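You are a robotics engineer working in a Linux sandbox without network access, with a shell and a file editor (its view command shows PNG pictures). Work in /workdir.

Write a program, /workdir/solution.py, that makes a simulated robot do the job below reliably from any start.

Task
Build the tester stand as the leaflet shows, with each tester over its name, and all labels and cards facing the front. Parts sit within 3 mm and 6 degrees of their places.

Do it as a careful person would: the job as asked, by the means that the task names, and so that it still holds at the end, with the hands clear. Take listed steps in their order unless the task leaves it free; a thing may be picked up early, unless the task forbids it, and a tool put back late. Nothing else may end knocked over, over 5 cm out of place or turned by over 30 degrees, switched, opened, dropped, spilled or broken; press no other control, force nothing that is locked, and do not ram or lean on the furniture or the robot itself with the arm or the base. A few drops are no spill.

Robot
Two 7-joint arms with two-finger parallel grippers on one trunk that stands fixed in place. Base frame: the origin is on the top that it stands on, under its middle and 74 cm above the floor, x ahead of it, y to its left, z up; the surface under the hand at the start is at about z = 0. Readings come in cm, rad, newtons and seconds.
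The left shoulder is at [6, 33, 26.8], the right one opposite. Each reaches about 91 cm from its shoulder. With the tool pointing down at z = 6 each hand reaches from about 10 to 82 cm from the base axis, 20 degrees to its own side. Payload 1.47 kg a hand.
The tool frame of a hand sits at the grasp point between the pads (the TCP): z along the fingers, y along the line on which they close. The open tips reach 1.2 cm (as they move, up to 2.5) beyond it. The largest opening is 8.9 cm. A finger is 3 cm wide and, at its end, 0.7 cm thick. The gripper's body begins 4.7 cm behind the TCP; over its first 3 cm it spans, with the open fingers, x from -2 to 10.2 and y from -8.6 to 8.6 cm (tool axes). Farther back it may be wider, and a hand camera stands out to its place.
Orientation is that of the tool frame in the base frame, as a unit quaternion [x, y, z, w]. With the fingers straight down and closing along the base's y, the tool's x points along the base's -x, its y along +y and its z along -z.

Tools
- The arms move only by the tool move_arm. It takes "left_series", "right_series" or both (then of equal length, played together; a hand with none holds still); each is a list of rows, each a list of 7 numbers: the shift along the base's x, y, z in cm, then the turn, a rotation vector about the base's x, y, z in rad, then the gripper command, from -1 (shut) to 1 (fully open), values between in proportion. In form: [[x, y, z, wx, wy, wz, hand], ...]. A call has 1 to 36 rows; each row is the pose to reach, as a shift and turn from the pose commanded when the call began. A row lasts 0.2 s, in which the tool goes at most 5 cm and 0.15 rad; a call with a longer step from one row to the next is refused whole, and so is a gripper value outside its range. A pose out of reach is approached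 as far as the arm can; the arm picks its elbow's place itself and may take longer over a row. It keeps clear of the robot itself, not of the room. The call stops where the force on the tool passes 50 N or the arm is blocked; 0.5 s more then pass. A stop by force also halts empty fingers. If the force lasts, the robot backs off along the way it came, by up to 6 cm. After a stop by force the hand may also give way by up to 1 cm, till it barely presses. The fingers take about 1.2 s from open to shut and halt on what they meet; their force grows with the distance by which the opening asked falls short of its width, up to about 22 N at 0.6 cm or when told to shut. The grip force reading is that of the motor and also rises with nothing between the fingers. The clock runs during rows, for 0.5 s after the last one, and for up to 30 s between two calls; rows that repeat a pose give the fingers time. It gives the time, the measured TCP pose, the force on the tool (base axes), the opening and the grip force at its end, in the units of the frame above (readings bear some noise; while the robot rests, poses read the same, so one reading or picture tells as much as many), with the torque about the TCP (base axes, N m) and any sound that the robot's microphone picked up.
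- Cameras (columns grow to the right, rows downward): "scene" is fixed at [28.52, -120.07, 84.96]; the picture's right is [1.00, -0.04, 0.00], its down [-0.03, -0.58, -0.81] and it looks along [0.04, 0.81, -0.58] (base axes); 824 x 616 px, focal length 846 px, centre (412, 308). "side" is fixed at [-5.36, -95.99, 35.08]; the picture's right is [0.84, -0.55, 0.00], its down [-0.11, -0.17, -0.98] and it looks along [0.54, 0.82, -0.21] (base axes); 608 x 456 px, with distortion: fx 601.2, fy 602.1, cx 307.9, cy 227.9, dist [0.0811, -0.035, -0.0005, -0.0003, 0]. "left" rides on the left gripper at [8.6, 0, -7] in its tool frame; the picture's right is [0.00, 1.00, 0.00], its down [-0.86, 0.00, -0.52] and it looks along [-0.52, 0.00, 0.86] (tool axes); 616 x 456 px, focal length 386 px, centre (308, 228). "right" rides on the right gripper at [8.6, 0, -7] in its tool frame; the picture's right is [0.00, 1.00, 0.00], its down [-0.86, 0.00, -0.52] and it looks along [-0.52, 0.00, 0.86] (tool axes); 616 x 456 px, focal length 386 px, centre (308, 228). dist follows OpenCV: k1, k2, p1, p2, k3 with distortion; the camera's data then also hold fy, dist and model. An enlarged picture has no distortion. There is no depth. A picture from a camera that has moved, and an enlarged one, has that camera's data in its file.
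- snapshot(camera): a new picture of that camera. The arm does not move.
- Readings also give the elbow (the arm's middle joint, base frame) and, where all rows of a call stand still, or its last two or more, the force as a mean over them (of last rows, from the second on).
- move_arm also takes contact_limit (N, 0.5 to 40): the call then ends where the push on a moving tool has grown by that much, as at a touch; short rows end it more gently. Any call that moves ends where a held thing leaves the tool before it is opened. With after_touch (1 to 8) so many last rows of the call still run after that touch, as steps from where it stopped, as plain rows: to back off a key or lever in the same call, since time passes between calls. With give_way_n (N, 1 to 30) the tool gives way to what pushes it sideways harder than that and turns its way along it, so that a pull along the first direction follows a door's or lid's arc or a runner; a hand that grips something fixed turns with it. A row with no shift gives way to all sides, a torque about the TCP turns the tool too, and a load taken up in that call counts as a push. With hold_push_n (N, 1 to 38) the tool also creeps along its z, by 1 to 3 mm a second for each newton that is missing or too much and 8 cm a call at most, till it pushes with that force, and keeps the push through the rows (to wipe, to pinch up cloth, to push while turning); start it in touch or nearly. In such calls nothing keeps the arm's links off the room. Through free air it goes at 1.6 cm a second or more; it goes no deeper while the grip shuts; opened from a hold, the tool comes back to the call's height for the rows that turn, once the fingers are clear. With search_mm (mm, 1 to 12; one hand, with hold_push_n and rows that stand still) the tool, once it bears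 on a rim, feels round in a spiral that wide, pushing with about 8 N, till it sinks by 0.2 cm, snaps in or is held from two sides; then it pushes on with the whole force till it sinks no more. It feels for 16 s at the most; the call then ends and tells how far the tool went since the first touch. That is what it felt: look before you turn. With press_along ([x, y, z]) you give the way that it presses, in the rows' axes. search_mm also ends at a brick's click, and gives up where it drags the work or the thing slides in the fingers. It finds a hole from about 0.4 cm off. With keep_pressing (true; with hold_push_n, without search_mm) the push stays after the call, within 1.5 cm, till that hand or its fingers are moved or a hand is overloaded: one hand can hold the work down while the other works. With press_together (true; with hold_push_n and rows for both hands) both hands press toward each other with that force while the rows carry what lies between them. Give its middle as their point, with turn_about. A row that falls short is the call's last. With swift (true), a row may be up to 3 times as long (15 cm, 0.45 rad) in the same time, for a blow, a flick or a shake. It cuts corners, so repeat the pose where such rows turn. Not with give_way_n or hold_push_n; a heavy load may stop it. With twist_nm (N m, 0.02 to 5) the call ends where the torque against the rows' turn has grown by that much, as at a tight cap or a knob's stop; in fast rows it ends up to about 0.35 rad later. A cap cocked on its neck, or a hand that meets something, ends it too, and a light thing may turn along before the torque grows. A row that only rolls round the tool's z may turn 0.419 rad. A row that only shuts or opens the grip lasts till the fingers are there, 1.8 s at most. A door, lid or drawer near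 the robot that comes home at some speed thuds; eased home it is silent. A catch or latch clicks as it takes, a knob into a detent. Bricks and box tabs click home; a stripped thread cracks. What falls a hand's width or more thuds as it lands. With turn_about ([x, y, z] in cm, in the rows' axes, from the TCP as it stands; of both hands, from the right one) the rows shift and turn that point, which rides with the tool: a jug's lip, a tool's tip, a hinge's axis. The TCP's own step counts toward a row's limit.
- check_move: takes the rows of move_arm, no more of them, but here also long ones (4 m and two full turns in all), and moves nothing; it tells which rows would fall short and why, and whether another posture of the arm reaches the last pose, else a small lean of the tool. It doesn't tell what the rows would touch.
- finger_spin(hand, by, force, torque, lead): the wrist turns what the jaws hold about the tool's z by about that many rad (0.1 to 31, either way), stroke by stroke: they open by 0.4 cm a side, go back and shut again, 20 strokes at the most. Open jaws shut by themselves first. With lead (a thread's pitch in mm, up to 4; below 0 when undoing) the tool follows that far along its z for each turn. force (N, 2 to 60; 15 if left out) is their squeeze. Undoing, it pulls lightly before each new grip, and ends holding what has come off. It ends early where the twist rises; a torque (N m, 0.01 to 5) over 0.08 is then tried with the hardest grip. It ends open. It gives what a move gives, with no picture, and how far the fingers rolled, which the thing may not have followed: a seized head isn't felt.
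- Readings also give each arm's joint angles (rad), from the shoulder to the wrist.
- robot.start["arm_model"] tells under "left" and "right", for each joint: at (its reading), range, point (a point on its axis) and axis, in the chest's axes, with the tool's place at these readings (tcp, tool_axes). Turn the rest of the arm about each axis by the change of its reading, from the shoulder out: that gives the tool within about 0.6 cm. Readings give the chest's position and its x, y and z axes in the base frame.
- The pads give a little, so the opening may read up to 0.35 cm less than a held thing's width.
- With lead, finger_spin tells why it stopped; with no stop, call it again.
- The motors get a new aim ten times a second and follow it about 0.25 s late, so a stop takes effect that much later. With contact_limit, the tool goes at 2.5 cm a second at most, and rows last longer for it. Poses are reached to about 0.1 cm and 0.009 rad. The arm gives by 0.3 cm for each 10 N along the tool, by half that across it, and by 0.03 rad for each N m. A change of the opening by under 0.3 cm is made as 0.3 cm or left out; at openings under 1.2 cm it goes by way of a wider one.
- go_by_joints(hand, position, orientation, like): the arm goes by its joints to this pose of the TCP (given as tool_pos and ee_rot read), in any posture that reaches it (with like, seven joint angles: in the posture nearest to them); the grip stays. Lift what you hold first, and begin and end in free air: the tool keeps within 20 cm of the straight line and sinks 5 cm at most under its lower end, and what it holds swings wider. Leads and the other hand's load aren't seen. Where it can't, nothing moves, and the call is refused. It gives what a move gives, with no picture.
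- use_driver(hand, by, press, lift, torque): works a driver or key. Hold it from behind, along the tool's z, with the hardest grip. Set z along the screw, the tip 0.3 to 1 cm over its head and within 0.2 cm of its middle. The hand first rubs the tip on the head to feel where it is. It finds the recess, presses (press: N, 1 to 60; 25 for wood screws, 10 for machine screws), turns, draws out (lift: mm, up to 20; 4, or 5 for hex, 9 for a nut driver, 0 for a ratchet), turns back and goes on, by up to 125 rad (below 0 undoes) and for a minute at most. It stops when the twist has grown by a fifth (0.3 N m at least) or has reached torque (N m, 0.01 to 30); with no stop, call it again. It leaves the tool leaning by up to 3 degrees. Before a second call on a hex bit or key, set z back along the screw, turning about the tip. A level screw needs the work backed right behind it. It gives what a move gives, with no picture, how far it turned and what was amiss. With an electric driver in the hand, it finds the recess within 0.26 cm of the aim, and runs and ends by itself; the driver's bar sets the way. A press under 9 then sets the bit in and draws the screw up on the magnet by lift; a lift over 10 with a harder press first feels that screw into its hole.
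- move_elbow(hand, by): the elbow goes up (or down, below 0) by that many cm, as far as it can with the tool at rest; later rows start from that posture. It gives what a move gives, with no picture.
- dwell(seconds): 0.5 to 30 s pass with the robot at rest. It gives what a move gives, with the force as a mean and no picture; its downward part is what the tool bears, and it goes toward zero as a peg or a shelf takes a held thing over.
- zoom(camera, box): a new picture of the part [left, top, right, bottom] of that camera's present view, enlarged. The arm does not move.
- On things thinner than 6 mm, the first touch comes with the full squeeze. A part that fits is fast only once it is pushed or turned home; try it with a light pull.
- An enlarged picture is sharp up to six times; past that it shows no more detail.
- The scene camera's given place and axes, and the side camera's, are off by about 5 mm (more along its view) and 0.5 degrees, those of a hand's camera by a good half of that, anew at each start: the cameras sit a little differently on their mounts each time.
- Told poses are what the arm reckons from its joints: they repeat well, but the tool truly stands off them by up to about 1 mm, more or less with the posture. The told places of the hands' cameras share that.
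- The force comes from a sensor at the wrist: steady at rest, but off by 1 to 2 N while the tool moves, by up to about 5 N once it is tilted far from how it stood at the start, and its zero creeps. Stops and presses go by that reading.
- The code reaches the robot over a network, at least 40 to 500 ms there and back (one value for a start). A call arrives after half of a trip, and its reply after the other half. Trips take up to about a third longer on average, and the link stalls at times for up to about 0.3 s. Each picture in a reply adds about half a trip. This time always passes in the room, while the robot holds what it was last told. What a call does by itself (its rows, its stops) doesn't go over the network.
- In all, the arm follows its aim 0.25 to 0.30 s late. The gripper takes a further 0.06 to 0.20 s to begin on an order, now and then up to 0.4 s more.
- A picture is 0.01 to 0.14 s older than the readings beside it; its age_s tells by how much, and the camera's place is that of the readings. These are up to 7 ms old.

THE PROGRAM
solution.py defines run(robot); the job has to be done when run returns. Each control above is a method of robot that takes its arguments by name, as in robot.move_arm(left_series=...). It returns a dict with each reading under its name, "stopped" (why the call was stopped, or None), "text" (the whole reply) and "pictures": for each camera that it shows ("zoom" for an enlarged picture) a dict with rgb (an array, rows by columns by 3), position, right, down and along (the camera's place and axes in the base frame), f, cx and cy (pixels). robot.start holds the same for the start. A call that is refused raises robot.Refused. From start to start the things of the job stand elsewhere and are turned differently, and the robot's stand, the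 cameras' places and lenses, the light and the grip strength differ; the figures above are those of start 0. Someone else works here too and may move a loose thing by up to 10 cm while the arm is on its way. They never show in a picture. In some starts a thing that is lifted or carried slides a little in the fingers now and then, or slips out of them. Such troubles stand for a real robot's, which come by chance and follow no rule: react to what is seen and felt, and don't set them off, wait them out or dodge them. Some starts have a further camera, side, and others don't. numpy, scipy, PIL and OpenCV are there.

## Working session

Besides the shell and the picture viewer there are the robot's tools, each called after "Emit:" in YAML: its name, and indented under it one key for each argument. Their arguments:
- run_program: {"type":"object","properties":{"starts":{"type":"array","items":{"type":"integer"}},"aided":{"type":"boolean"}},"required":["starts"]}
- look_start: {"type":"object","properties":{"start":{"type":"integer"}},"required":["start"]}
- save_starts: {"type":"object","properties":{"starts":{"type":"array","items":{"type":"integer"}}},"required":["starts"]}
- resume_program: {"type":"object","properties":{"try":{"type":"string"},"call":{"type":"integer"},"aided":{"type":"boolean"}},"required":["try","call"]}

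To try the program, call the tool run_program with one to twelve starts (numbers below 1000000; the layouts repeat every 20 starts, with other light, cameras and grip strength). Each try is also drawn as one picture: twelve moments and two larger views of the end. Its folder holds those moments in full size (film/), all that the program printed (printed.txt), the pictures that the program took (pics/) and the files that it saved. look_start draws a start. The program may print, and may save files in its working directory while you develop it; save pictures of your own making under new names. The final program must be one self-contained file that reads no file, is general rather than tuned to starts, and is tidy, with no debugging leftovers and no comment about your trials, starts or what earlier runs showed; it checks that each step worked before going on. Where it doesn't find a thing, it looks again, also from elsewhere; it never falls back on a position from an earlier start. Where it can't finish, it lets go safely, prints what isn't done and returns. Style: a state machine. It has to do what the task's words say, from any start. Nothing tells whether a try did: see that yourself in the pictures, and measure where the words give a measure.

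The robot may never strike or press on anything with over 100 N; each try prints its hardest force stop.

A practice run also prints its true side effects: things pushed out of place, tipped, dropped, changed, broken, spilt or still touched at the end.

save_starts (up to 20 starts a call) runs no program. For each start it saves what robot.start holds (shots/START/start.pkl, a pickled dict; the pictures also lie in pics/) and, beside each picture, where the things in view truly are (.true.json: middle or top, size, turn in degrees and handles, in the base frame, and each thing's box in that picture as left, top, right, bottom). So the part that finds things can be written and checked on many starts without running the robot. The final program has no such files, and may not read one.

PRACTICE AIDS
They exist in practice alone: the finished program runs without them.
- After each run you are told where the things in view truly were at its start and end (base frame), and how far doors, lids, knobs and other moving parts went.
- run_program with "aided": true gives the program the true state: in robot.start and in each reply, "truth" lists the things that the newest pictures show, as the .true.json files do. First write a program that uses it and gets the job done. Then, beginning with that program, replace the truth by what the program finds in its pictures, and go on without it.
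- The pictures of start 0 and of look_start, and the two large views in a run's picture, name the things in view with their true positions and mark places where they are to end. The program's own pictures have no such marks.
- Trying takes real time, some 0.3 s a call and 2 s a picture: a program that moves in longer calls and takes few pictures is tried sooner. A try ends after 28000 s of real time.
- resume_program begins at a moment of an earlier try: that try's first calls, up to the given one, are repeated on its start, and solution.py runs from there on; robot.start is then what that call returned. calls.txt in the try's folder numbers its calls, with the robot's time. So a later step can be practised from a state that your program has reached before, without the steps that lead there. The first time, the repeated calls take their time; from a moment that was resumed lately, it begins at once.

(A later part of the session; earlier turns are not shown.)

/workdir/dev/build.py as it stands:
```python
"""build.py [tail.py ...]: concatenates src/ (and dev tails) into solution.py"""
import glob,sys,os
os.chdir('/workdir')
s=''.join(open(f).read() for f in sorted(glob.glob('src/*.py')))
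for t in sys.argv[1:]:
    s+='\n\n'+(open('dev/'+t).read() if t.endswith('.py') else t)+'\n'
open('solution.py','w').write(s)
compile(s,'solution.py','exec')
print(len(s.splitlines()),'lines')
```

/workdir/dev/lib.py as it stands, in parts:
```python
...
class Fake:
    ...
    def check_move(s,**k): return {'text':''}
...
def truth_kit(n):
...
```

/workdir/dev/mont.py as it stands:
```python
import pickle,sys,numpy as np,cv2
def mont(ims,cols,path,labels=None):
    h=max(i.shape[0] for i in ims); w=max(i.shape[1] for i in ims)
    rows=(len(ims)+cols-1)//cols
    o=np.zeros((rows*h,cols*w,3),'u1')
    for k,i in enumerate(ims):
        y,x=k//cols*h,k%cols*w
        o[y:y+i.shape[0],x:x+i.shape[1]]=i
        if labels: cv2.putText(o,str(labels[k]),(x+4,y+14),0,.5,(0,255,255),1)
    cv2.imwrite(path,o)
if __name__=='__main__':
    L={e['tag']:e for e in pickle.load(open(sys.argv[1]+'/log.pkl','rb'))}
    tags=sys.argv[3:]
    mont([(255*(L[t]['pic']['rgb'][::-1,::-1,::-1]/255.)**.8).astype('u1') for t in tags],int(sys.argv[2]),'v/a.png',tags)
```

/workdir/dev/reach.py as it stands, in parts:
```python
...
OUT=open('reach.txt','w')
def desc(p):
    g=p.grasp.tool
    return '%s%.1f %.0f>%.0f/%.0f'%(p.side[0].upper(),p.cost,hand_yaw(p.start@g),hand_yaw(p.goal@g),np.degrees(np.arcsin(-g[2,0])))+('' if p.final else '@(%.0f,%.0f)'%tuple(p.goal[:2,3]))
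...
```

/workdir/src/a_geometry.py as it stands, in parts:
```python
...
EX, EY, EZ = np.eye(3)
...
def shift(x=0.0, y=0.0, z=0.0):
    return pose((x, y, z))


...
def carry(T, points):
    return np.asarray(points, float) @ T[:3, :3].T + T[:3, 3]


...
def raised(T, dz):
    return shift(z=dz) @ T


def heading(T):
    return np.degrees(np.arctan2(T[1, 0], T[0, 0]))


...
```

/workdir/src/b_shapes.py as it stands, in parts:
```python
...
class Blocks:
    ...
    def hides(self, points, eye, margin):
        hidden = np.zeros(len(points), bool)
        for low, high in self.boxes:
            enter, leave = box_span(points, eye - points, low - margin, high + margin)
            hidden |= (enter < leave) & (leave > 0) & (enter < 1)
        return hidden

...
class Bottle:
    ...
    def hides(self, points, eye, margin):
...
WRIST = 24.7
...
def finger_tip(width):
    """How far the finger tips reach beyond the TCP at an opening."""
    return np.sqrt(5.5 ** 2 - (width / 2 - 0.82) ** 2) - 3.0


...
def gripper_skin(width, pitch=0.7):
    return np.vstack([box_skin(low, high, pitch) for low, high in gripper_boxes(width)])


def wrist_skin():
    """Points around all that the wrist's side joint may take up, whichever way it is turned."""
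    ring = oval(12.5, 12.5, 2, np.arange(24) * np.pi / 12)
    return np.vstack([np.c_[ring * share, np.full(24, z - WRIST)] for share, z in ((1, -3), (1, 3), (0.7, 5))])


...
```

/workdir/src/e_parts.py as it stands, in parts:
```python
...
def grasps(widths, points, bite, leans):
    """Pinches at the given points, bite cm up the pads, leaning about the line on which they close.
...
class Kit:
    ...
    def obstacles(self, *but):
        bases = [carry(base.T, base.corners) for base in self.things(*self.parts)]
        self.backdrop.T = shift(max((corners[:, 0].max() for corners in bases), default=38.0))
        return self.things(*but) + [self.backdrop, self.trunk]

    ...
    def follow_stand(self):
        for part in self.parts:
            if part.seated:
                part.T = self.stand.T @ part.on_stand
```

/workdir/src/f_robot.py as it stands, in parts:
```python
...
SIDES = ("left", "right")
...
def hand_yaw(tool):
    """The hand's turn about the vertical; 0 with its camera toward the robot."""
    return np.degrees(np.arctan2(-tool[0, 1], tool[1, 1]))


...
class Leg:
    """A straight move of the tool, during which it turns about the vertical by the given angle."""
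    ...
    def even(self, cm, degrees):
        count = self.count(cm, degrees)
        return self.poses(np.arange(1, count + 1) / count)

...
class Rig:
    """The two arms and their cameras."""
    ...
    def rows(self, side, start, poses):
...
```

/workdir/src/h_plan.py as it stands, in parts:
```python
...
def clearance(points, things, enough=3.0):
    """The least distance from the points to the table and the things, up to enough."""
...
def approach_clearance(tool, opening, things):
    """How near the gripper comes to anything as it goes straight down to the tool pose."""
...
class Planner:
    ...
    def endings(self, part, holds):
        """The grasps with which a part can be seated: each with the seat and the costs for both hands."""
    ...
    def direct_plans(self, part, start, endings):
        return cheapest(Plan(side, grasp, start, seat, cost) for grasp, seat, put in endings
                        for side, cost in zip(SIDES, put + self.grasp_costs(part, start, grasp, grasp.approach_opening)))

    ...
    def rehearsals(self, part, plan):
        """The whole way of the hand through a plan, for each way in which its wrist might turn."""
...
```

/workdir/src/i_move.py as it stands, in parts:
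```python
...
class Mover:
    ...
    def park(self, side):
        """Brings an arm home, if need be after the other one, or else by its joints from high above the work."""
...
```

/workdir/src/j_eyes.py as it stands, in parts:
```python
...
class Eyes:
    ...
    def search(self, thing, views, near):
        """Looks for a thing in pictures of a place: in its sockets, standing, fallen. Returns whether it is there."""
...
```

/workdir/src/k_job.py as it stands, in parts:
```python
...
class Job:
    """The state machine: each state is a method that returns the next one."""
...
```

```bash
cd /workdir; cat src/k_job.py; cat dev/dbg.py dev/reach.py dev/reach2.py
```

```text
# ---------------------------------------------------------------- the job

ROUNDS_PER_PART = 10
PLACE_TOLERANCE, TURN_TOLERANCE = 0.3, 6.0
SLACK = 0.05
TOUCH = 4.0
HEAVIEST_PART = 2.5


class Job:
    """The state machine: each state is a method that returns the next one."""

    def __init__(self, robot):
        self.rig, self.kit = Rig(robot), Kit()
        self.planner = Planner(self.rig, self.kit)
        self.mover = Mover(self.rig, self.planner)
        self.eyes = Eyes(self.rig, self.kit, self.mover)
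        self.part = self.plan = self.load = None
        self.surveyed, self.tare = False, 0.0
        self.rounds = collections.Counter()

    def run(self):
        state = self.survey
        while state:
            try:
                state = state()
            except (Trouble, self.rig.robot.Refused) as trouble:
                print(f"Trouble: {trouble}.")
                state = self.recover

    @property
    def side(self):
        return self.plan.side

    def spend_round(self, what, limit):
        self.rounds[what] += 1
        return self.rounds[what] <= limit

    def survey(self):
        """Calibrates both cameras on the stand and finds the boards and parts."""
        kit, eyes = self.kit, self.eyes
        for side, board in zip(SIDES, (kit.card_board, kit.tester_board)):
            self.mover.park(other(side))
            for _ in range(3):
                eyes.find(kit.stand, [side])
                if eyes.calibrate(side):
                    break
            else:
                raise Trouble("the stand can't be measured")
            views = eyes.hunt(board, kit.likely_place(board), [side])
            for part in kit.parts:
                if kit.home(part) is board:
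                    eyes.search(part, views, board.middle())
        for part in kit.parts:
            if not part.known:
                eyes.find(part)
        self.surveyed = True
        return self.choose

    def choose(self):
        """Takes up the first step of the leaflet that is not done."""
        self.part = next((part for part in self.kit.parts if not part.seated), None)
        if self.part is None:
            return self.review
        return self.locate if self.spend_round(self.part, ROUNDS_PER_PART) else self.finish

    def locate(self):
        part = self.part
        self.eyes.find(part)
        if part.fallen:
            self.eyes.inspect(part)
        if part.label and not self.eyes.read_label(part):
            raise Trouble(f"the front of the {part.name} can't be told")
        if self.in_place(part) and self.seat([part], self.eyes.front_pictures([part])):
            return self.choose
        return self.make_plan

    def in_place(self, part):
        distance, angle = min(apart(part.T, self.kit.seat_line(part, seat)) for seat in self.planner.seats(part))
        return distance < PLACE_TOLERANCE and angle < TURN_TOLERANCE

    def seat(self, parts, views):
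        """Notes which of the parts the pictures show in place. Returns whether all are."""
        seen = self.eyes.measure_seated(parts, views)
        for part in parts:
            part.on_stand = inverse(self.kit.stand.T) @ part.T if part in seen and self.in_place(part) else None
            if not part.seated:
                print(f"The {part.name} is not seen in its place.")
        return all(part.seated for part in parts)

    def make_plan(self):
        for side in SIDES:
            self.mover.park(side)
        for plan in self.planner.plans(self.part, self.rounds["relays", self.part]):
            if self.planner.workable(self.part, plan):
                self.plan, self.part.T = plan, plan.start
                return self.approach
        raise Trouble(f"no hand can take the {self.part.name}")

    def hover(self):
        return self.planner.hover(self.part, self.part.T, self.plan.grasp)

    def approach(self):
        """Brings the open hand over the part and makes sure that nothing there was moved meanwhile."""
        part, side, eyes = self.part, self.side, self.eyes
        self.rig.grip(side, self.plan.grasp.approach_opening)
        if not self.mover.go(side, self.hover()):
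            raise Trouble(f"the way to the {part.name} is barred")
        if not eyes.track(side, part):
            print(f"The {part.name} is not where it was.")
            eyes.hunt(part, part.middle())
            return self.choose
        views = [self.rig.snapshot(side)]
        strays = [thing for thing in self.kit.things(part) if eyes.has_strayed(thing, views)
                  and thing not in (self.kit.card_board, self.kit.tester_board)]
        if strays and self.spend_round(("strays", part), 1):
            eyes.take_stock(nearer_first(strays[0].middle()), strays[0].middle())
            return self.choose
        return self.take

    def take(self):
        rig, part, grasp, side = self.rig, self.part, self.plan.grasp, self.side
        self.mover.nudge(side, self.hover())
        target = part.T @ grasp.tool
        touched = rig.feel(side, target, 0.5, TOUCH + 1)
        if touched and rig.tool(side)[2, 3] > target[2, 3] + 0.4:
            raise Trouble(f"the fingers met something at the {part.name}")
        if not self.eyes.track(side, part) or apart(target, part.T @ grasp.tool)[0] > 0.6:
            raise Trouble(f"the {part.name} is not between the fingers")
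        target = part.T @ grasp.tool
        target[2, 3] = rig.tool(side)[2, 3] + (0.25 if touched else max(-0.1, target[2, 3] - rig.tool(side)[2, 3]))
        if apart(rig.tool(side), target)[0] > 0.08:
            self.mover.nudge(side, target)
        self.tare = rig.weight(side)
        rig.grip(side, 0.0)
        if abs(rig.width(side) - grasp.width + 0.15) > 0.45:
            raise Trouble(f"the grip on the {part.name} missed")
        held = inverse(rig.tool(side)) @ part.T
        self.load = Load(part, grasp, held, held, part.T)
        self.mover.working, part.views = side, []
        return self.lift

    def lift(self):
        rig, side = self.rig, self.side
        stopped = rig.feel(side, raised(rig.tool(side), self.planner.lift_height(self.part, self.part.T)), 0.5, 12)
        if stopped:
            raise Trouble(f"lifting the {self.part.name} ended early: {stopped}")
        if rig.weight(side) - self.tare > HEAVIEST_PART:
            rig.feel(side, self.load.origin @ inverse(self.load.held), 0.2, TOUCH)
            self.let_go()
            raise Trouble(f"the {self.part.name} was caught on something")
        if not self.holds():
            raise Trouble(f"the {self.part.name} did not come up")
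        return self.carry

    def holds(self):
        return (abs(self.rig.width(self.side) - self.load.grasp.width + 0.15) < 0.45
                and self.eyes.check_load(self.side, self.load))

    def goal(self, height):
        """The tool pose that has the part that high over where it is to go."""
        goal = self.kit.seat_line(self.part, self.plan.goal) if self.plan.final else self.plan.goal
        return raised(goal, height) @ inverse(self.load.held)

    def carry(self):
        if not self.mover.go(self.side, self.goal(CARRY_GAP + self.plan.final * self.part.depth), self.load):
            raise Trouble(f"the way with the {self.part.name} is barred")
        self.part.T = self.rig.tool(self.side) @ self.load.held
        return self.align if self.plan.final else self.set_down

    def miss(self):
        """How far the part's foot is from lying straight over its mouth."""
        wanted = self.kit.seat_line(self.part, self.plan.goal)
        foot = self.part.corners[::2]
        now = self.rig.tool(self.side) @ self.load.held
        return np.linalg.norm((carry(now, foot) - carry(wanted, foot))[:, :2], axis=1).max()

    def align(self):
        """Measures the part against its seat and corrects till it hangs straight over it."""
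        part, side, azimuths = self.part, self.side, [45, 8]
        for round_ in range(5):
            if not self.eyes.measure_load(side, self.load, azimuths):
                raise Trouble(f"the {part.name} is not in the hand")
            azimuths.reverse()
            if not self.mover.make_room(side, [Leg(self.rig.tool(side), self.goal(part.drop))]):
                raise Trouble(f"the {side} arm can't bring the {part.name} down to its seat")
            first_miss = self.miss()
            for _ in range(3):
                if round_ and self.miss() < SLACK:
                    break
                self.mover.nudge(side, self.goal(part.depth + HOVER_GAP))
            if round_ and first_miss < 3 * SLACK:
                return self.insert
        raise Trouble(f"the {part.name} does not come to rest over its seat")

    def insert(self):
        """Lowers the part, slowly through the mouth and onto the seat, till it bears."""
        rig, part, side = self.rig, self.part, self.side
        start = rig.tool(side)
        height = start[2, 3] - self.goal(0)[2, 3]
        end = part.drop or -0.3
        heights = [height]
        while heights[-1] > end:
            slow = heights[-1] > part.depth - 0.4 or heights[-1] < 0.8
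            heights.append(max(end, heights[-1] - (0.1 if slow else 0.35)))
        rig.play(side, [raised(start, h - height) for h in heights[1:]], contact_limit=TOUCH)
        left = rig.tool(side)[2, 3] - self.goal(0)[2, 3]
        if left < part.drop + 0.25:
            return self.release
        if not self.spend_round(part, ROUNDS_PER_PART):
            raise Trouble(f"the {part.name} does not go in")
        rig.feel(side, start, 0.4, 12)
        return self.align

    def set_down(self):
        rig, side = self.rig, self.side
        if not self.holds():
            raise Trouble(f"the {self.part.name} is not in the hand")
        self.rounds["relays", self.part] += 1
        self.mover.nudge(side, self.goal(CARRY_GAP))
        rig.feel(side, self.goal(0.6), 0.5, TOUCH)
        rig.feel(side, self.goal(-0.5), 0.1, TOUCH)
        self.let_go()
        self.mover.working = None
        return self.choose

    def let_go(self):
        rig, part, side, grasp = self.rig, self.part, self.side, self.load.grasp
        part.T = rig.tool(side) @ self.load.held
        rig.grip(side, grasp.release_opening)
        self.load = None
        here = rig.tool(side)
        rig.feel(side, raised(here, self.hover()[2, 3] - here[2, 3]), 0.5, TOUCH + 2)

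    def release(self):
        self.let_go()
        return self.verify

    def verify(self):
        part = self.part
        part.T = self.kit.seat_line(part, self.plan.goal)
        sides = [self.side] + [other(self.side)] * self.eyes.watch_seat(other(self.side), part, 45)
        self.seat([part], [view for side in sides for view in self.eyes.seat_pictures(side, part)])
        self.mover.working = None
        return self.choose

    def review(self):
        """Looks the finished stand over from the front; what is amiss is taken up again."""
        kit = self.kit
        self.eyes.find(kit.stand)
        views = self.eyes.front_pictures(kit.parts)
        self.seat(kit.parts, views)
        for part, view in zip(itertools.cycle([kit.stand, *kit.parts]), views):
            if part in kit.parts and part.label and shows_print(view, part, kit.things(part)) is False:
                print(f"The {part.name} does not face the front.")
                part.on_stand = None
        done = all(part.seated for part in kit.parts)
        return self.finish if done or not self.spend_round("review", 2) else self.choose

    def recover(self):
        """Goes on with a part that is still held, or else gets the hands clear and looks anew."""
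        if not self.spend_round("recover", 12):
            return self.finish
        if self.load and self.holds():
            self.withdraw(self.side)
            self.eyes.find(self.kit.stand, [other(self.side)])
            return self.carry
        lost, self.load, self.mover.working = self.load, None, None
        for side in SIDES:
            if self.rig.opening[side] == 0:
                self.rig.grip(side, self.plan.grasp.release_opening)
            self.withdraw(side)
        if lost:
            self.eyes.hunt(self.part, self.rig.tool(self.side)[:3, 3])
        return self.choose if self.surveyed else self.survey

    def withdraw(self, side):
        here = self.rig.tool(side)
        if here[2, 3] < 22:
            self.rig.feel(side, raised(here, 22 - here[2, 3]), 0.5, 12)

    def put_back(self):
        """Returns a held part to where it was taken from or, failing that, lowers it where it is."""
        with contextlib.suppress(Trouble):
            self.mover.go(self.side, raised(self.load.origin, 4.5) @ inverse(self.load.held), self.load)
        here = self.rig.tool(self.side)
        self.rig.feel(self.side, raised(here, -(here @ self.load.held)[2, 3]), 0.3, TOUCH)
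        self.let_go()

    def finish(self):
        self.mover.working = None
        with contextlib.suppress(Trouble, self.rig.robot.Refused):
            if self.load:
                self.put_back()
            for side in SIDES:
                self.mover.park(side)
        undone = [part.name for part in self.kit.parts if not part.seated]
        print("Not done: " + ", ".join(undone) + "." if undone else "The tester stand is built.")


def run(robot):
    Job(robot).run()
import pickle, time, json
np.set_printoptions(precision=2,suppress=True,linewidth=170)
_LOG=open('log.txt','w')
_ARM=open('arm.txt','w')
def log(*a): print(*a,file=_LOG,flush=True)
def show(T): return '%s y%.1f t%.1f'%(np.round(T[:3,3],2),heading(T),tilt(T))
NAMES={'stand':'tester stand','night lotion':'night lotion tester','foot talc':'foot talc tester','hand lotion':'hand lotion tester','left post':'grooved post','right post':'grooved post'}
class Proxy:
    def __init__(s,r): s.r=r; s.start=r.start; s.Refused=r.Refused; s.n=0; s.truth={}; s.take(r.start); s.t=0
    def take(s,rep):
        new={}
        for t in rep.get('truth') or []: new.setdefault(t['name'],[]).append(t)
        s.truth.update(new)
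    def __getattr__(s,name):
        def call(**k):
            s.n+=1; rep=getattr(s.r,name)(**k); s.take(rep); s.t=rep.get('time_s',s.t)
            for p in (rep.get('pictures') or {}).values(): p['id']='%03d_%s'%(s.n,'zoom' if name=='zoom' else k.get('camera'))
            if name=='check_move' and 'fall short' in rep['text']: log('      #%d short'%s.n,rep['text'][:150])
            if name in('move_arm','go_by_joints','move_elbow'):
                h='left' if 'left_series' in k or k.get('hand')=='left' else 'right'
                print(s.n,name,h,rep[h+'_tool_pos'],'yaw %.0f'%hand_yaw(pose(turn=Rotation.from_quat(rep[h+'_ee_rot']).as_matrix())),'q',np.degrees(rep[h+'_joint angles']).round().astype(int),'elbow',rep[h+'_elbow'],'easy %.0f'%JOB.planner.easy_roll(h,pose(rep[h+'_tool_pos'],Rotation.from_quat(rep[h+'_ee_rot']).as_matrix())),file=_ARM,flush=True)
                if rep['stopped'] or 'contact_limit' in k or 'sound' in rep['text']:
                    log('      #%d %s %s'%(s.n,name,h),rep[h+'_tool_pos'],'F',rep[h+'_contact_force'],'w',rep[h+'_grip_width'],(rep['stopped'] or '')[:75],{a:b for a,b in rep.items() if 'sound' in a} or '')
            return rep
        return call
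def true_of(thing):
    c=PX.truth.get(NAMES.get(thing.name,thing.name))
    return min(c,key=lambda t:np.linalg.norm(np.array(t['centre'])-thing.middle())) if c else None
def versus(thing):
    t=true_of(thing)
    if not t: return ''
    o='err %s'%np.round(thing.middle()-t['centre'],2)
    if t.get('yaw') is not None: o+=' dyaw %.1f'%wrapped(heading(thing.T)-t['yaw'])
    return o+(' ttilt %s'%t['tilt'] if t.get('tilt') else '')
def draw(view,things,others=()):
    im=np.ascontiguousarray((255*(view.rgb[:,:,::-1]/255.)**.8).astype('u1'))
    for t in things:
        m=EdgeMatch(view,t,.15,list(things)+list(others))
        if not len(m.local): continue
        close=(m.belief*(np.abs(m.found)<np.maximum(.05*m.scale,1)[:,None])).max(1)
        for p,c in zip(m.pixels,close): cv2.circle(im,(int(p[0]*8),int(p[1]*8)),8,(0,255,0) if c>.4 else (0,0,255),-1,cv2.LINE_AA,3)
    return im[::-1,::-1].copy()
VIEWS=[]; REC=[]
_vinit=View.__init__
def _vi(s,picture,*a,**k):
    _vinit(s,picture,*a,**k); s.id=picture.get('id'); s.truth=dict(PX.truth)
    if s.id: VIEWS.append(s)
View.__init__=_vi
def record(tag,things,views):
    kit=JOB.kit
    REC.append(dict(tag=tag,n=PX.n,things=[t.name for t in things],poses={t.name:t.T.copy() for t in kit.things()+list(things)},
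        views=[dict(id=v.id,white=v.mount.white,mount=v.mount.T.copy(),error=v.error.T.copy(),side=v.side,hands=[(h.T,h.shape.boxes[0][0][1]*2,len(h.shape.boxes)) for h in v.limbs[:2]],arms=[a.balls for a in v.limbs[2:]],truth=v.truth) for v in views]))
    del VIEWS[:-26]
    for v in VIEWS: v.blurs.clear()
def wrap(name,things_of):
    f=getattr(Eyes,name)
    def g(s,*a,**k):
        first=PX.n; r=None
        try:
            r=f(s,*a,**k); return r
        finally:
            things=things_of(s,*a); views=a[1] if name=='measure_seated' else [v for v in VIEWS if int(v.id.split('_')[0])>first]
            record(name,things,views)
            for t in things: log('    #%d %s %s %s -> %s'%(PX.n,name,t.name,a[0] if isinstance(a[0],str) else '',r if name!='measure_seated' else t in (r or [])),show(t.T),versus(t),'sup',[round(float(support([v],t,s.kit.things(t))),2) for v in views] if len(views)<10 else round(support(views,t,s.kit.things(t)),2))
    setattr(Eyes,name,g)
wrap('track',lambda s,side,t:[t]); wrap('calibrate',lambda s,side:[s.kit.stand])
wrap('measure_load',lambda s,side,load,*a:[load.part,s.kit.stand,*s.kit.mates(load.part)]); wrap('measure_seated',lambda s,parts,*a:[*parts,s.kit.stand])
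wrap('inspect',lambda s,p:[p]); wrap('check_load',lambda s,side,load:[load.part])
_strayed=Eyes.has_strayed
def _st(s,thing,views):
    r=_strayed(s,thing,views)
    if r: record('strayed',[thing],views); log('    #%d STRAYED'%PX.n,thing.name,versus(thing),[round(float(support([v],thing,s.kit.things(thing),.2)),2) for v in views])
    return r
Eyes.has_strayed=_st
_search=Eyes.search
def _se(s,thing,views,near):
    t0=time.process_time(); r=_search(s,thing,views,near); record('search',[thing],views); REC[-1]['near']=near; REC[-1]['ok']=r
    log('    #%d search %s -> %s'%(PX.n,thing.name,r),show(thing.T),versus(thing),'sup %.2f'%support(views,thing,s.kit.things(thing),least=.45),'cpu %.0f'%(time.process_time()-t0)); return r
Eyes.search=_se
_ink=ink
def ink(view,part,others):
    r=_ink(view,part,others); record('label',[part],[view]); log('    #%d ink'%PX.n,part.name,r and round(float(r),3)); return r
def wrap_state(name):
    f=getattr(Job,name)
    def g(s,*a):
        log('#%d t=%.0f rt=%.0f %s %s'%(PX.n,PX.t,time.time()-T0,name.upper(),s.part.name if s.part else ''))
        try: r=f(s,*a)
        except Exception as e: log('  TROUBLE',e); raise
        if name=='make_plan':
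            p=s.plan; g=p.grasp.tool
            log('  plan',p.side,'cost %.1f w %.1f yaw %.0f>%.0f lean %.0f'%(p.cost,p.grasp.width,hand_yaw(s.part.T@g),hand_yaw(p.goal@g),np.degrees(np.arcsin(-g[2,0]))),'final' if p.final else 'relay '+show(p.goal))
        if name=='take' and s.load: log('  width %.2f'%s.rig.width(s.side),'held-nominal',step_between(inverse(s.load.grasp.tool),s.load.held)*[1,1,1,57,57,57])
        if name=='lift': log('  weight %.1f'%(s.rig.weight(s.side)-s.tare))
        if name=='align' and s.load: log('  miss %.3f'%s.miss(),'held-nominal',step_between(inverse(s.load.grasp.tool),s.load.held)*[1,1,1,57,57,57])
        if name=='insert' and s.load: log('  left %.2f'%(s.rig.tool(s.side)[2,3]-s.goal(0)[2,3]))
        if name=='verify': log('  on stand',step_between(s.part.seat,inverse(s.kit.stand.T)@s.part.T)*[1,1,1,57,57,57])
        if name=='survey': log('  mounts',[step_between(np.eye(4),s.rig.mount[h].T)*[1,1,1,57,57,57] for h in SIDES])
        return r
    setattr(Job,name,g)
for _n,_f in list(vars(Job).items()):
    if callable(_f) and _f.__code__.co_argcount==1 and _n not in('run','miss','let_go','holds','put_back','hover'): wrap_state(_n)
def run(robot):
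    global PX,JOB,T0
    T0=time.time(); PX=Proxy(robot); JOB=Job(PX)
    try: JOB.run()
    finally: pickle.dump(REC,open('rec.pkl','wb')); log('END cpu %.0f rss %.0f MB'%(time.process_time(),__import__('resource').getrusage(0).ru_maxrss/1e3))
import glob,json,time
NAMES={'stand':'tester stand','night lotion':'night lotion tester','foot talc':'foot talc tester','hand lotion':'hand lotion tester'}
exec(open('/workdir/dev/lib.py').read().split("NAMES=")[1].split('\n',1)[1].split('@functools')[0])
OUT=open('reach.txt','w')
def desc(p):
    g=p.grasp.tool
    return '%s%.1f %.0f>%.0f/%.0f'%(p.side[0].upper(),p.cost,hand_yaw(p.start@g),hand_yaw(p.goal@g),np.degrees(np.arcsin(-g[2,0])))+('' if p.final else '@(%.0f,%.0f)'%tuple(p.goal[:2,3]))
def run(robot):
    job=Job(robot); rig=job.rig
    for s in SIDES: job.mover.park(s)
    for n in LAYOUTS:
        kit=truth_kit(n); pl=Planner(rig,kit); o=[]
        for part in kit.parts:
            k=0
            while part.known and (ONLY is None or part.name in ONLY):
                for i,p in enumerate(pl.plans(part,k)):
                    if pl.workable(part,p): break
                else: o.append(part.name[:2]+' NONE'); break
                o.append('%s[%d] %s'%(part.name[:2],i,desc(p)) if i or not p.final else '.'); k+=1
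                if p.final or k>2: break
                part.T=p.goal
            part.known=True; part.on_stand=part.seat; kit.follow_stand()
        print(n,' '.join(o),file=OUT,flush=True)
import re
def run(robot):
    job=Job(robot); rig=job.rig
    for s in SIDES: job.mover.park(s)
    kit=truth_kit(5); pl=Planner(rig,kit)
    for part in kit.parts[:-1]: part.known=True; part.on_stand=part.seat
    kit.follow_stand(); part=kit.ticket
    pl.stretch_cost=lambda side,tool: 0.0
    plans=pl.direct_plans(part,part.T,pl.endings(part,part.grasps))
    def trial(tag,side):
        print(tag,file=OUT)
        for p in plans:
            if p.side!=side: continue
            o=[]
            for legs in pl.rehearsals(part,p):
                poses=[T for leg in legs for T in leg.even(25,50)]
                t=robot.check_move(**{side+'_series':rig.rows(side,rig.tool(side),poses)})['text']
                m=re.search(r'\(row (\d+): ([^;]*); short by ([\d.]+) cm',t)
                o.append('%s/%d %s %s'%(m[1],len(poses),m[2].replace('the arm would meet ','').replace(' (1 is at the shoulder)','')[:14],m[3]) if m else 'OK')
            print('  ',desc(p),'x%.1f'%carry(p.grasp.tool,EZ*(finger_tip(.2)-.6))[0],o,file=OUT,flush=True)
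    trial('right, base','right'); trial('left, base','left')
    job.mover.go('left',hand_pose((15,68,42),90)); print(rig.reply['left_elbow'],file=OUT)
    trial('right, left far','right')
```

```bash
cd /workdir; cat runs/020_start5/reach.txt; cat dev/lib.py; ls shots | head -30; ls shots/5 shots/5/pics
```

```text
right, base
   R2.7 -90>-89/12 x-2.4 ['4/11 the other arm 9.5']
   R2.8 -90>-89/12 x-2.8 ['4/11 the arm is str 9.9']
   R2.9 -90>-89/-18 x2.4 ['4/11 the other arm 0.8']
   R3.4 90>91/12 x2.4 ['4/11 the other arm 3.7', '4/18 the other arm 3.7', '5/12 the other arm 1.4', '5/19 the other arm 1.4']
   R3.9 90>91/12 x2.8 ['4/11 the other arm 3.3', '4/18 the other arm 3.3', '5/12 the other arm 1.1', '5/19 the other arm 1.1']
left, base
   L2.7 -90>-89/12 x-2.4 ["9/11 the robot's bo 19.7", "13/18 the robot's bo 0.7"]
   L2.8 -90>-89/12 x-2.8 ["9/11 the robot's bo 19.4", '18/18 joint 2, 7 at  2.5']
   L2.9 -90>-89/-18 x2.4 ["5/11 the robot's bo 0.8", "5/18 the robot's bo 0.8"]
   L3.4 90>91/12 x2.4 ["2/8 the robot's bo 0.6"]
   L3.9 90>91/12 x2.8 ["3/8 the robot's bo 8.2"]
[-11.82, 40.92, 49.32]
right, left far
   R2.7 -90>-89/12 x-2.4 ['4/11 the arm is str 9.2']
   R2.8 -90>-89/12 x-2.8 ['4/11 the arm is str 9.6']
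   R2.9 -90>-89/-18 x2.4 ['5/11 the other arm 1.0']
   R3.4 90>91/12 x2.4 ['4/11 the other arm 2.7', '4/18 the other arm 2.7', '5/12 the other arm 0.7', '5/19 the other arm 0.7']
   R3.9 90>91/12 x2.8 ['4/11 the other arm 2.1', '4/18 the other arm 2.1', '6/12 the other arm 1.0', '6/19 the other arm 1.0']
import glob,sys,os,pickle,time,json
exec(compile(''.join(open(f).read() for f in sorted(glob.glob('/workdir/src/*.py'))),'all','exec'))
sys.path.insert(0,'/workdir/dev')
from mont import mont
np.set_printoptions(precision=2,suppress=True,linewidth=170)
def show(T): return '%s yaw %.1f tilt %.1f'%(np.round(T[:3,3],2),heading(T),tilt(T))
class Fake:
    class Refused(Exception): pass
    def __init__(s,n): s.start=pickle.load(open(f'/workdir/shots/{n}/start.pkl','rb'))
    def check_move(s,**k): return {'text':''}
NAMES={'stand':'tester stand','night lotion':'night lotion tester','foot talc':'foot talc tester','hand lotion':'hand lotion tester'}
def truth_kit(n):
    T={}
    for f in glob.glob(f'/workdir/shots/{n}/pics/*.true.json'):
        for t in json.load(open(f))['things']: T[t['name'],tuple(t['centre'])]=t
    kit=Kit()
    posts=sorted((t for t in T.values() if t['name']=='grooved post'),key=lambda t:t['centre'][1])
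    for th in (kit.stand,kit.card_board,kit.tester_board,*kit.parts):
        c=[t for t in T.values() if t['name']==NAMES.get(th.name,th.name)]
        if th in kit.posts: c=posts[kit.posts.index(th):][:1]
        if not c or c[0].get('yaw') is None: continue
        t=c[0]; th.T=pose((*t['centre'][:2],t['foot_top_z'][0]))@spin(EZ,t['yaw']); th.known=True
    return kit
@functools.lru_cache(None)
def pic_map(run):
    calls=[int(l.split()[0]) for l in open(run+'/calls.txt') if l.split()[-1] in('zoom','snapshot')]
    files=sorted((os.path.basename(f)[:-4] for f in glob.glob(run+'/pics/*.png') if not os.path.basename(f).startswith('000')),key=lambda f:int(f.split('_')[0]))
    assert len(calls)==len(files),(len(calls),len(files))
    return dict(zip(calls,files))
def load_pic(run,id):
    id=pic_map(run)[int(id.split('_')[0])]
    j=json.load(open(f'{run}/pics/{id}.json')); j['rgb']=cv2.imread(f'{run}/pics/{id}.png')[:,:,::-1]; return j
def load_view(run,v,with_error=True):
    hands=[Placed(T,gripper_shape(w,n==len(gripper_boxes(3.0)))) for T,w,n in v['hands']]
    for b in v.get('arms',()): a=Arm(b[:2]); a.balls=b; hands.append(a)
    m=Mount(); m.T=v['mount'].copy(); m.white=v.get('white'); o=View(load_pic(run,v['id']),v.get('side'),m,Placed(v['error'].copy()) if with_error else None,hands); o.id=v['id']; o.truth=v['truth']; return o
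def rec_kit(r):
    kit=Kit()
    for t in (kit.stand,kit.card_board,kit.tester_board,*kit.parts):
        if t.name in r['poses']: t.T=r['poses'][t.name].copy(); t.known=True
    return kit
def draw(view,things,others=(),flip=True):
    im=np.ascontiguousarray((255*(view.rgb[:,:,::-1]/255.)**.8).astype('u1'))
    for t in things:
        m=EdgeMatch(view,t,.15,list(things)+list(others))
        if not len(m.local): continue
        close=(m.belief*(np.abs(m.found)<np.maximum(.05*m.scale,1)[:,None])).max(1)
        for p,c in zip(m.pixels,close): cv2.circle(im,(int(p[0]*8),int(p[1]*8)),8,(0,255,0) if c>.4 else (0,0,255),-1,cv2.LINE_AA,3)
    return im[::-1,::-1].copy() if flip else im
def snapshots(run):
    """full snapshots of a run with the last poses known in it"""
    R=pickle.load(open(run+'/rec.pkl','rb')); seen=set(); out=[]
    for r in R:
        for v in r['views']:
            if v['id'] not in seen and 'zoom' not in v['id']: seen.add(v['id']); out.append((r,v))
    return R,out
def whites(run,R):
    kit=rec_kit(R[-1]); W={}
    for side,r in zip(SIDES,[r for r in R if r['tag']=='calibrate']):
        P=carry(kit.stand.T,[(x,y,2.4) for x in(-7,-4,4,7) for y in(-3,3)])
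        W[side]=np.median(np.vstack([sample(w.rgb,w.project(P)[0]) for w in (load_view(run,v) for v in r['views'])]),0)
    return W
0
1
10
11
12
13
14
15
16
17
18
19
2
3
4
5
6
7
8
9
shots/5:
pics
start.pkl

shots/5/pics:
000_left.json
000_left.png
000_left.true.json
000_right.json
000_right.png
000_right.true.json
000_scene.json
000_scene.png
000_scene.true.json
000_side.json
000_side.png
000_side.true.json
```

View /workdir/shots/5/pics/000_scene.png

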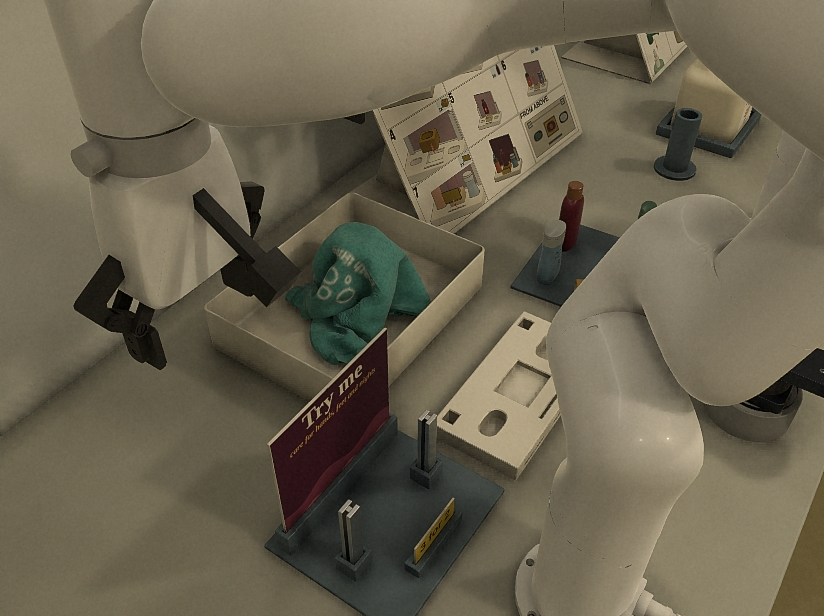

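```bash
cd /workdir; ls runs/018_start5 runs/018_start5/film 2>/dev/null | head -40; cat > /tmp/a.py <<'E'
exec(open('/workdir/dev/lib.py').read())
for n in range(20):
    k=truth_kit(n)
    print(n,'stand',np.round(k.stand.T[:2,3],1),'%.0f'%heading(k.stand.T),'ticket',np.round(k.ticket.T[:2,3],1),'%.0f'%heading(k.ticket.T),'board',np.round(k.card_board.T[:2,3],1),'%.0f'%heading(k.card_board.T),'tb',np.round(k.tester_board.T[:2,3],1))
E
python3 /tmp/a.py
```

```text
runs/018_start5:
arm.txt
calls.txt
film
film.png
log.txt
pics
printed.txt
rec.pkl
solution.py

runs/018_start5/film:
00_0s.png
01_54s.png
02_109s.png
03_159s.png
04_252s.png
05_397s.png
06_609s.png
07_792s.png
08_975s.png
09_1148s.png
10_1416s.png
11_1747s.png
0 stand [27.4 -1.3] -88 ticket [25.4 29.2] -93 board [31.2 28.9] -93 tb [ 31.5 -23.5]
1 stand [22.7 -5.2] -97 ticket [20.1 21.5] -86 board [25.9 21.9] -86 tb [ 26.5 -28.5]
2 stand [33.   6.6] -95 ticket [25.  32.4] -87 board [30.8 32.7] -87 tb [ 28.9 -18.9]
3 stand [25.7  0.7] -93 ticket [20.1 29.1] -96 board [25.8 28.5] -96 tb [ 26.9 -21.9]
4 stand [22.6 -2.9] -78 ticket [20.9 23. ] -90 board [26.7 23. ] -90 tb [ 24.9 -26.6]
5 stand [23.4 13.5] -89 ticket [20.7 36.5] -90 board [26.5 36.5] -90 tb [ 26.1 -12.3]
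6 stand [18.9  0.8] -97 ticket [15.7 26.5] -90 board [21.5 26.5] -90 tb [ 21.5 -23.5]
7 stand [26.1  2.7] -79 ticket [20.7 26.5] -90 board [26.5 26.5] -90 tb [ 24.9 -22.5]
8 stand [33.4  8.2] -88 ticket [25.  31.1] -88 board [30.8 31.3] -88 tb [ 27.6 -19.2]
9 stand [25.   0.3] -97 ticket [20.7 25.4] -92 board [26.5 25.1] -92 tb [ 23.9 -23.9]
10 stand [27.1 -8.1] -93 ticket [25.2 19.5] -89 board [31.  19.7] -89 tb [ 31.5 -33.5]
11 stand [23.4 -3.6] -76 ticket [20.7 21.5] -90 board [26.5 21.5] -90 tb [ 26.5 -29.3]
12 stand [31.7 -2.9] -89 ticket [25.7 21.5] -90 board [31.5 21.5] -90 tb [ 30.9 -26.8]
13 stand [26.5  2.4] -92 ticket [20.6 27. ] -91 board [26.4 26.8] -91 tb [ 25.9 -22.9]
14 stand [24.   0.1] -100 ticket [20.2 26.7] -96 board [26.  26.1] -96 tb [ 25.9 -24.4]
15 stand [27.1 -9.4] -86 ticket [19.9 18.7] -90 board [25.7 18.7] -90 tb [ 26.7 -33.9]
16 stand [28.5  5.4] -79 ticket [25.7 31.5] -90 board [31.5 31.5] -90 tb [ 31.5 -18.5]
17 stand [22.6  1.6] -84 ticket [20.8 26. ] -91 board [26.6 25.9] -91 tb [ 24.6 -23.4]
18 stand [29.3 -2.7] -85 ticket [25.4 24.4] -92 board [31.2 24.2] -92 tb [ 31.7 -27.8]
19 stand [28.3  0.4] -86 ticket [20.7 26.5] -90 board [26.5 26.5] -90 tb [ 24.7 -23.1]
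```

```bash
cd /workdir; cat > /tmp/a.py <<'E'
exec(open('/workdir/dev/lib.py').read())
rig=Rig(Fake(5)); kit=truth_kit(5); pl=Planner(rig,kit)
for part in kit.parts[:-1]: part.known=True; part.on_stand=part.seat
kit.follow_stand(); part=kit.ticket
seat=raised(kit.stand.T@part.seat,part.drop)
things=kit.obstacles(part)
for turn in (90,270):
  for x in (-3.1,-2.8,-2.4,-2,2,2.4,2.8,3.1):
    o=[]
    for lean in (-30,-26,-24,-22,-20,-18,-15,-12,-6,0,6,12,15,18,22,26,30):
        g=grasps({turn:(0.2,0)},[(x,3.3,0)],0.6,[lean])[0]
        tool=seat@g.tool
        cl=[(min(approach_clearance(tool,g.release_opening,[t]),clearance(carry(tool,gripper_skin(.2)),[t])),t.name) for t in things]
        c,n=min(cl); eye=carry(tool,rig.on_tool['left'][:3,3])
        hid=[t.name for t in things if t.hides(tool[None,:3,3],eye,0.)[0]]
        w=clearance(carry(tool,wrist_skin()),set(things)-{kit.trunk})-1
        o.append('%4.1f%s%s'%(c,n[0],'H' if hid else 'W' if w<.3 else ' '))
    print('%4.0f %4.1f'%(hand_yaw(tool),x),' '.join(o))
E
python3 /tmp/a.py
```

```text
  91 -3.1 -0.9h  -0.6h  -0.4h  -0.2h  -0.0h   0.1h   0.4h   0.4n  -0.2n  -0.9n  -1.0n  -1.1n  -1.2n  -1.3n  -1.5n  -1.5n  -1.5n 
  91 -2.8 -0.7h  -0.4h  -0.2h  -0.1h   0.1h   0.2h   0.4h   0.2n  -0.5n  -0.9n  -1.1n  -1.1n  -1.3n  -1.5n  -1.5n  -1.5n  -1.5n 
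  91 -2.4 -0.7h  -0.4h  -0.2h  -0.1h   0.1h   0.2h   0.1n  -0.2n  -0.8n  -0.8n  -0.9n  -1.3n  -1.5n  -1.5n  -1.5n  -1.5n  -1.5n 
  91 -2.0 -0.7h  -0.4h  -0.2h  -0.1h   0.1h   0.1n  -0.2n  -0.5n  -0.7n  -0.9n  -1.2n  -1.5n  -1.5n  -1.5n  -1.5n  -1.5n  -1.5n 
  91  2.0 -1.5n  -1.5n  -1.5n  -1.5n  -1.5n  -1.5n  -1.5n  -1.5n  -1.2n  -0.8n  -0.4n   0.2n   0.4p   0.3p   0.3p   0.2p  -0.0f 
  91  2.4 -1.5n  -1.5n  -1.5n  -1.5n  -1.5n  -1.5n  -1.5n  -1.3n  -1.1n  -0.8n  -0.1n   0.5p   0.5p   0.4p   0.3f   0.0f  -0.2f 
  91  2.8 -1.5n  -1.5n  -1.5n  -1.5n  -1.5n  -1.5n  -1.3n  -1.1n  -1.0n  -0.5n   0.2n   0.5p   0.5f   0.2f  -0.0f  -0.2f  -0.4f 
  91  3.1 -1.5n  -1.5n  -1.5n  -1.5n  -1.4n  -1.3n  -1.2n  -1.1n  -1.0n  -0.3n   0.5n   0.5f   0.3f   0.1f  -0.1f  -0.3f  -0.4f 
 -89 -3.1 -0.4f  -0.3f  -0.2f  -0.1f   0.0f   0.1f   0.3f   0.4n  -0.2n  -0.9n  -1.0n  -1.1n  -1.2n  -1.3n  -1.5n  -1.5n  -1.5n 
 -89 -2.8 -0.4f  -0.2f  -0.1f  -0.0f   0.1f   0.2f   0.5f   0.2n  -0.5n  -0.9n  -1.1n  -1.1n  -1.3n  -1.5n  -1.5n  -1.5n  -1.5n 
 -89 -2.4 -0.2f   0.0f   0.1f   0.3f   0.4f   0.4p   0.1n  -0.2n  -0.8n  -0.8n  -0.9n  -1.3n  -1.5n  -1.5n  -1.5n  -1.5n  -1.5n 
 -89 -2.0 -0.0f   0.2p   0.2p   0.3p   0.3p   0.1n  -0.2n  -0.5n  -0.7n  -0.9n  -1.2n  -1.5n  -1.5n  -1.5n  -1.5n  -1.5n  -1.5n 
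 -89  2.0 -1.5n  -1.5n  -1.5n  -1.5n  -1.5n  -1.5n  -1.5n  -1.5n  -1.2n  -0.8n  -0.4n   0.2n   0.1h  -0.1h  -0.5h  -0.8h  -0.9h 
 -89  2.4 -1.5n  -1.5n  -1.5n  -1.5n  -1.5n  -1.5n  -1.5n  -1.3n  -1.1n  -0.8n  -0.1n   0.4h   0.1h  -0.1h  -0.5h  -0.8h  -0.9h 
 -89  2.8 -1.5n  -1.5n  -1.5n  -1.5n  -1.5n  -1.5n  -1.3n  -1.1n  -1.0n  -0.5n   0.2n   0.4h   0.1h  -0.1h  -0.5h  -0.6h  -0.7h 
 -89  3.1 -1.5n  -1.5n  -1.5n  -1.5n  -1.4n  -1.3n  -1.2n  -1.1n  -1.0n  -0.3n   0.5n   0.4h   0.1h  -0.1h  -0.3h  -0.6h  -0.9h 
```

```bash
cd /workdir; cat > dev/reach2.py <<'E'
import re
def run(robot):
    job=Job(robot); rig=job.rig
    for s in SIDES: job.mover.park(s)
    kit=truth_kit(5); pl=Planner(rig,kit)
    for part in kit.parts[:-1]: part.known=True; part.on_stand=part.seat
    kit.follow_stand(); part=kit.ticket
    pl.stretch_cost=lambda side,tool: 0.0
    points = [(x, 3.3, abs(x) / 4) for x in (2.1, -2.1, 2.4, -2.4, 2.8, -2.8, 3.1,-3.1)]
    part.grasps = grasps({90: (0.2, 0), 270: (0.2, 0)}, points, 0.6, (7, 12, -13, -15, 15, -18, 20, -20, -21,-22))
    plans=pl.direct_plans(part,part.T,pl.endings(part,part.grasps))
    route=pl.route
    def detour(start,end,turn,opening,load=None):
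        legs=route(start,end,turn,opening,load); out=[]
        for leg in legs:
            if leg.turn or np.linalg.norm((leg.start-leg.end)[:2,3])>.1:
                a,b=(shift(max(0,36-T[0,3]))@T for T in (leg.start,leg.end))
                out+=[Leg(leg.start,a),Leg(a,b,leg.turn),Leg(b,leg.end)]
            else: out.append(leg)
        return out
    def trial(tag,side):
        print(tag,file=OUT)
        for p in plans:
            if p.side!=side: continue
            o=[]
            for legs in pl.rehearsals(part,p):
                poses=[T for leg in legs for T in leg.even(25,50)]
                t=robot.check_move(**{side+'_series':rig.rows(side,rig.tool(side),poses)})['text']
                m=re.search(r'\(row (\d+): ([^;]*); short by ([\d.]+) cm',t)
                o.append('%s/%d %s %s'%(m[1],len(poses),m[2].replace('the arm would meet ','').replace(' (1 is at the shoulder)','')[4:14],m[3]) if m else 'OK')
            print('  ',desc(p),'x%.1f'%carry(p.grasp.tool,EZ*(finger_tip(.2)-.6))[0],'wr %.1f'%np.linalg.norm(carry(p.start@p.grasp.tool,-EZ*WRIST)-rig.shoulder[side]),o,file=OUT,flush=True)
    trial('right, base','right'); trial('left, base','left')
    pl.route=detour
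    trial('right, detour','right'); trial('left, detour','left')
E
python3 dev/build.py reach.py reach2.py
```

```text
2258 lines
```

Emit:
run_program:
  starts: [5]

```text
start 5: the program ran to its end; ended at 122 s after 172 calls; force stops 0; side effects: none; picture: runs/021_start5/film.png
truly, at the start (base frame, cm): tester stand middle [23.4, 13.5, 1.2], turned -89.0 degrees; plinth middle [22.1, -5.2, 2.2], turned -148.0 degrees; night lotion tester middle [31.6, -15.1, 5.9], turned 87.0 degrees; hand lotion tester middle [21.7, -17.5, 5.4], turned -85.0 degrees; foot talc tester middle [30.5, -7.4, 4.8], turned -85.0 degrees; grooved post middle [26.0, 43.0, 5.8], turned -90.0 degrees; grooved post middle [26.0, 30.0, 5.8], turned -90.0 degrees; header card middle [32.7, 36.5, 9.3], turned -90.0 degrees; price ticket middle [20.7, 36.5, 2.7], turned -90.0 degrees; baby t-shirt middle [49.1, 12.9, 3.8], its own corners (two of the hem, then the upper outer ends) [[44.3, 9.4, 0.6], [47.6, 10.8, 0.6], [57.3, 7.9, 1.1], [45.5, 22.2, 0.5]], the middle of its top edge [57.2, 17.4, 1.1], 24% lying open; linen basket middle [48.5, 14.0, 3.5], turned -90.0 degrees; card board middle [26.5, 36.5, 1.9], turned -90.0 degrees; tester stand leaflet middle [54.7, -24.9, 13.3], turned -95.0 degrees; tester board middle [26.1, -12.3, 0.3], turned -85.0 degrees
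truly, at the end (base frame, cm): tester stand middle [23.4, 13.5, 1.2], turned -89.0 degrees; plinth middle [22.1, -5.2, 2.2], turned -148.0 degrees; night lotion tester middle [31.6, -15.1, 5.9], turned 87.0 degrees; hand lotion tester middle [21.7, -17.5, 5.4], turned -85.0 degrees; foot talc tester middle [30.5, -7.4, 4.8], turned -85.0 degrees; grooved post middle [26.0, 43.0, 5.8], turned -90.0 degrees; grooved post middle [26.0, 30.0, 5.8], turned -90.0 degrees; header card middle [32.7, 36.5, 9.3], turned -90.0 degrees; price ticket middle [20.7, 36.5, 2.7], turned -90.0 degrees; pump head middle [26.0, -62.0, 18.9], turned -90.0 degrees; screw collar middle [26.0, -60.0, 13.5], turned -90.0 degrees; lotion pump middle [26.0, -60.0, 12.0], turned -90.0 degrees; bulk lotion bottle middle [26.0, -60.0, 6.9], turned -90.0 degrees; card board middle [26.5, 36.5, 1.9], turned -90.0 degrees; tester stand leaflet middle [54.7, -24.9, 13.3], turned -95.0 degrees
```

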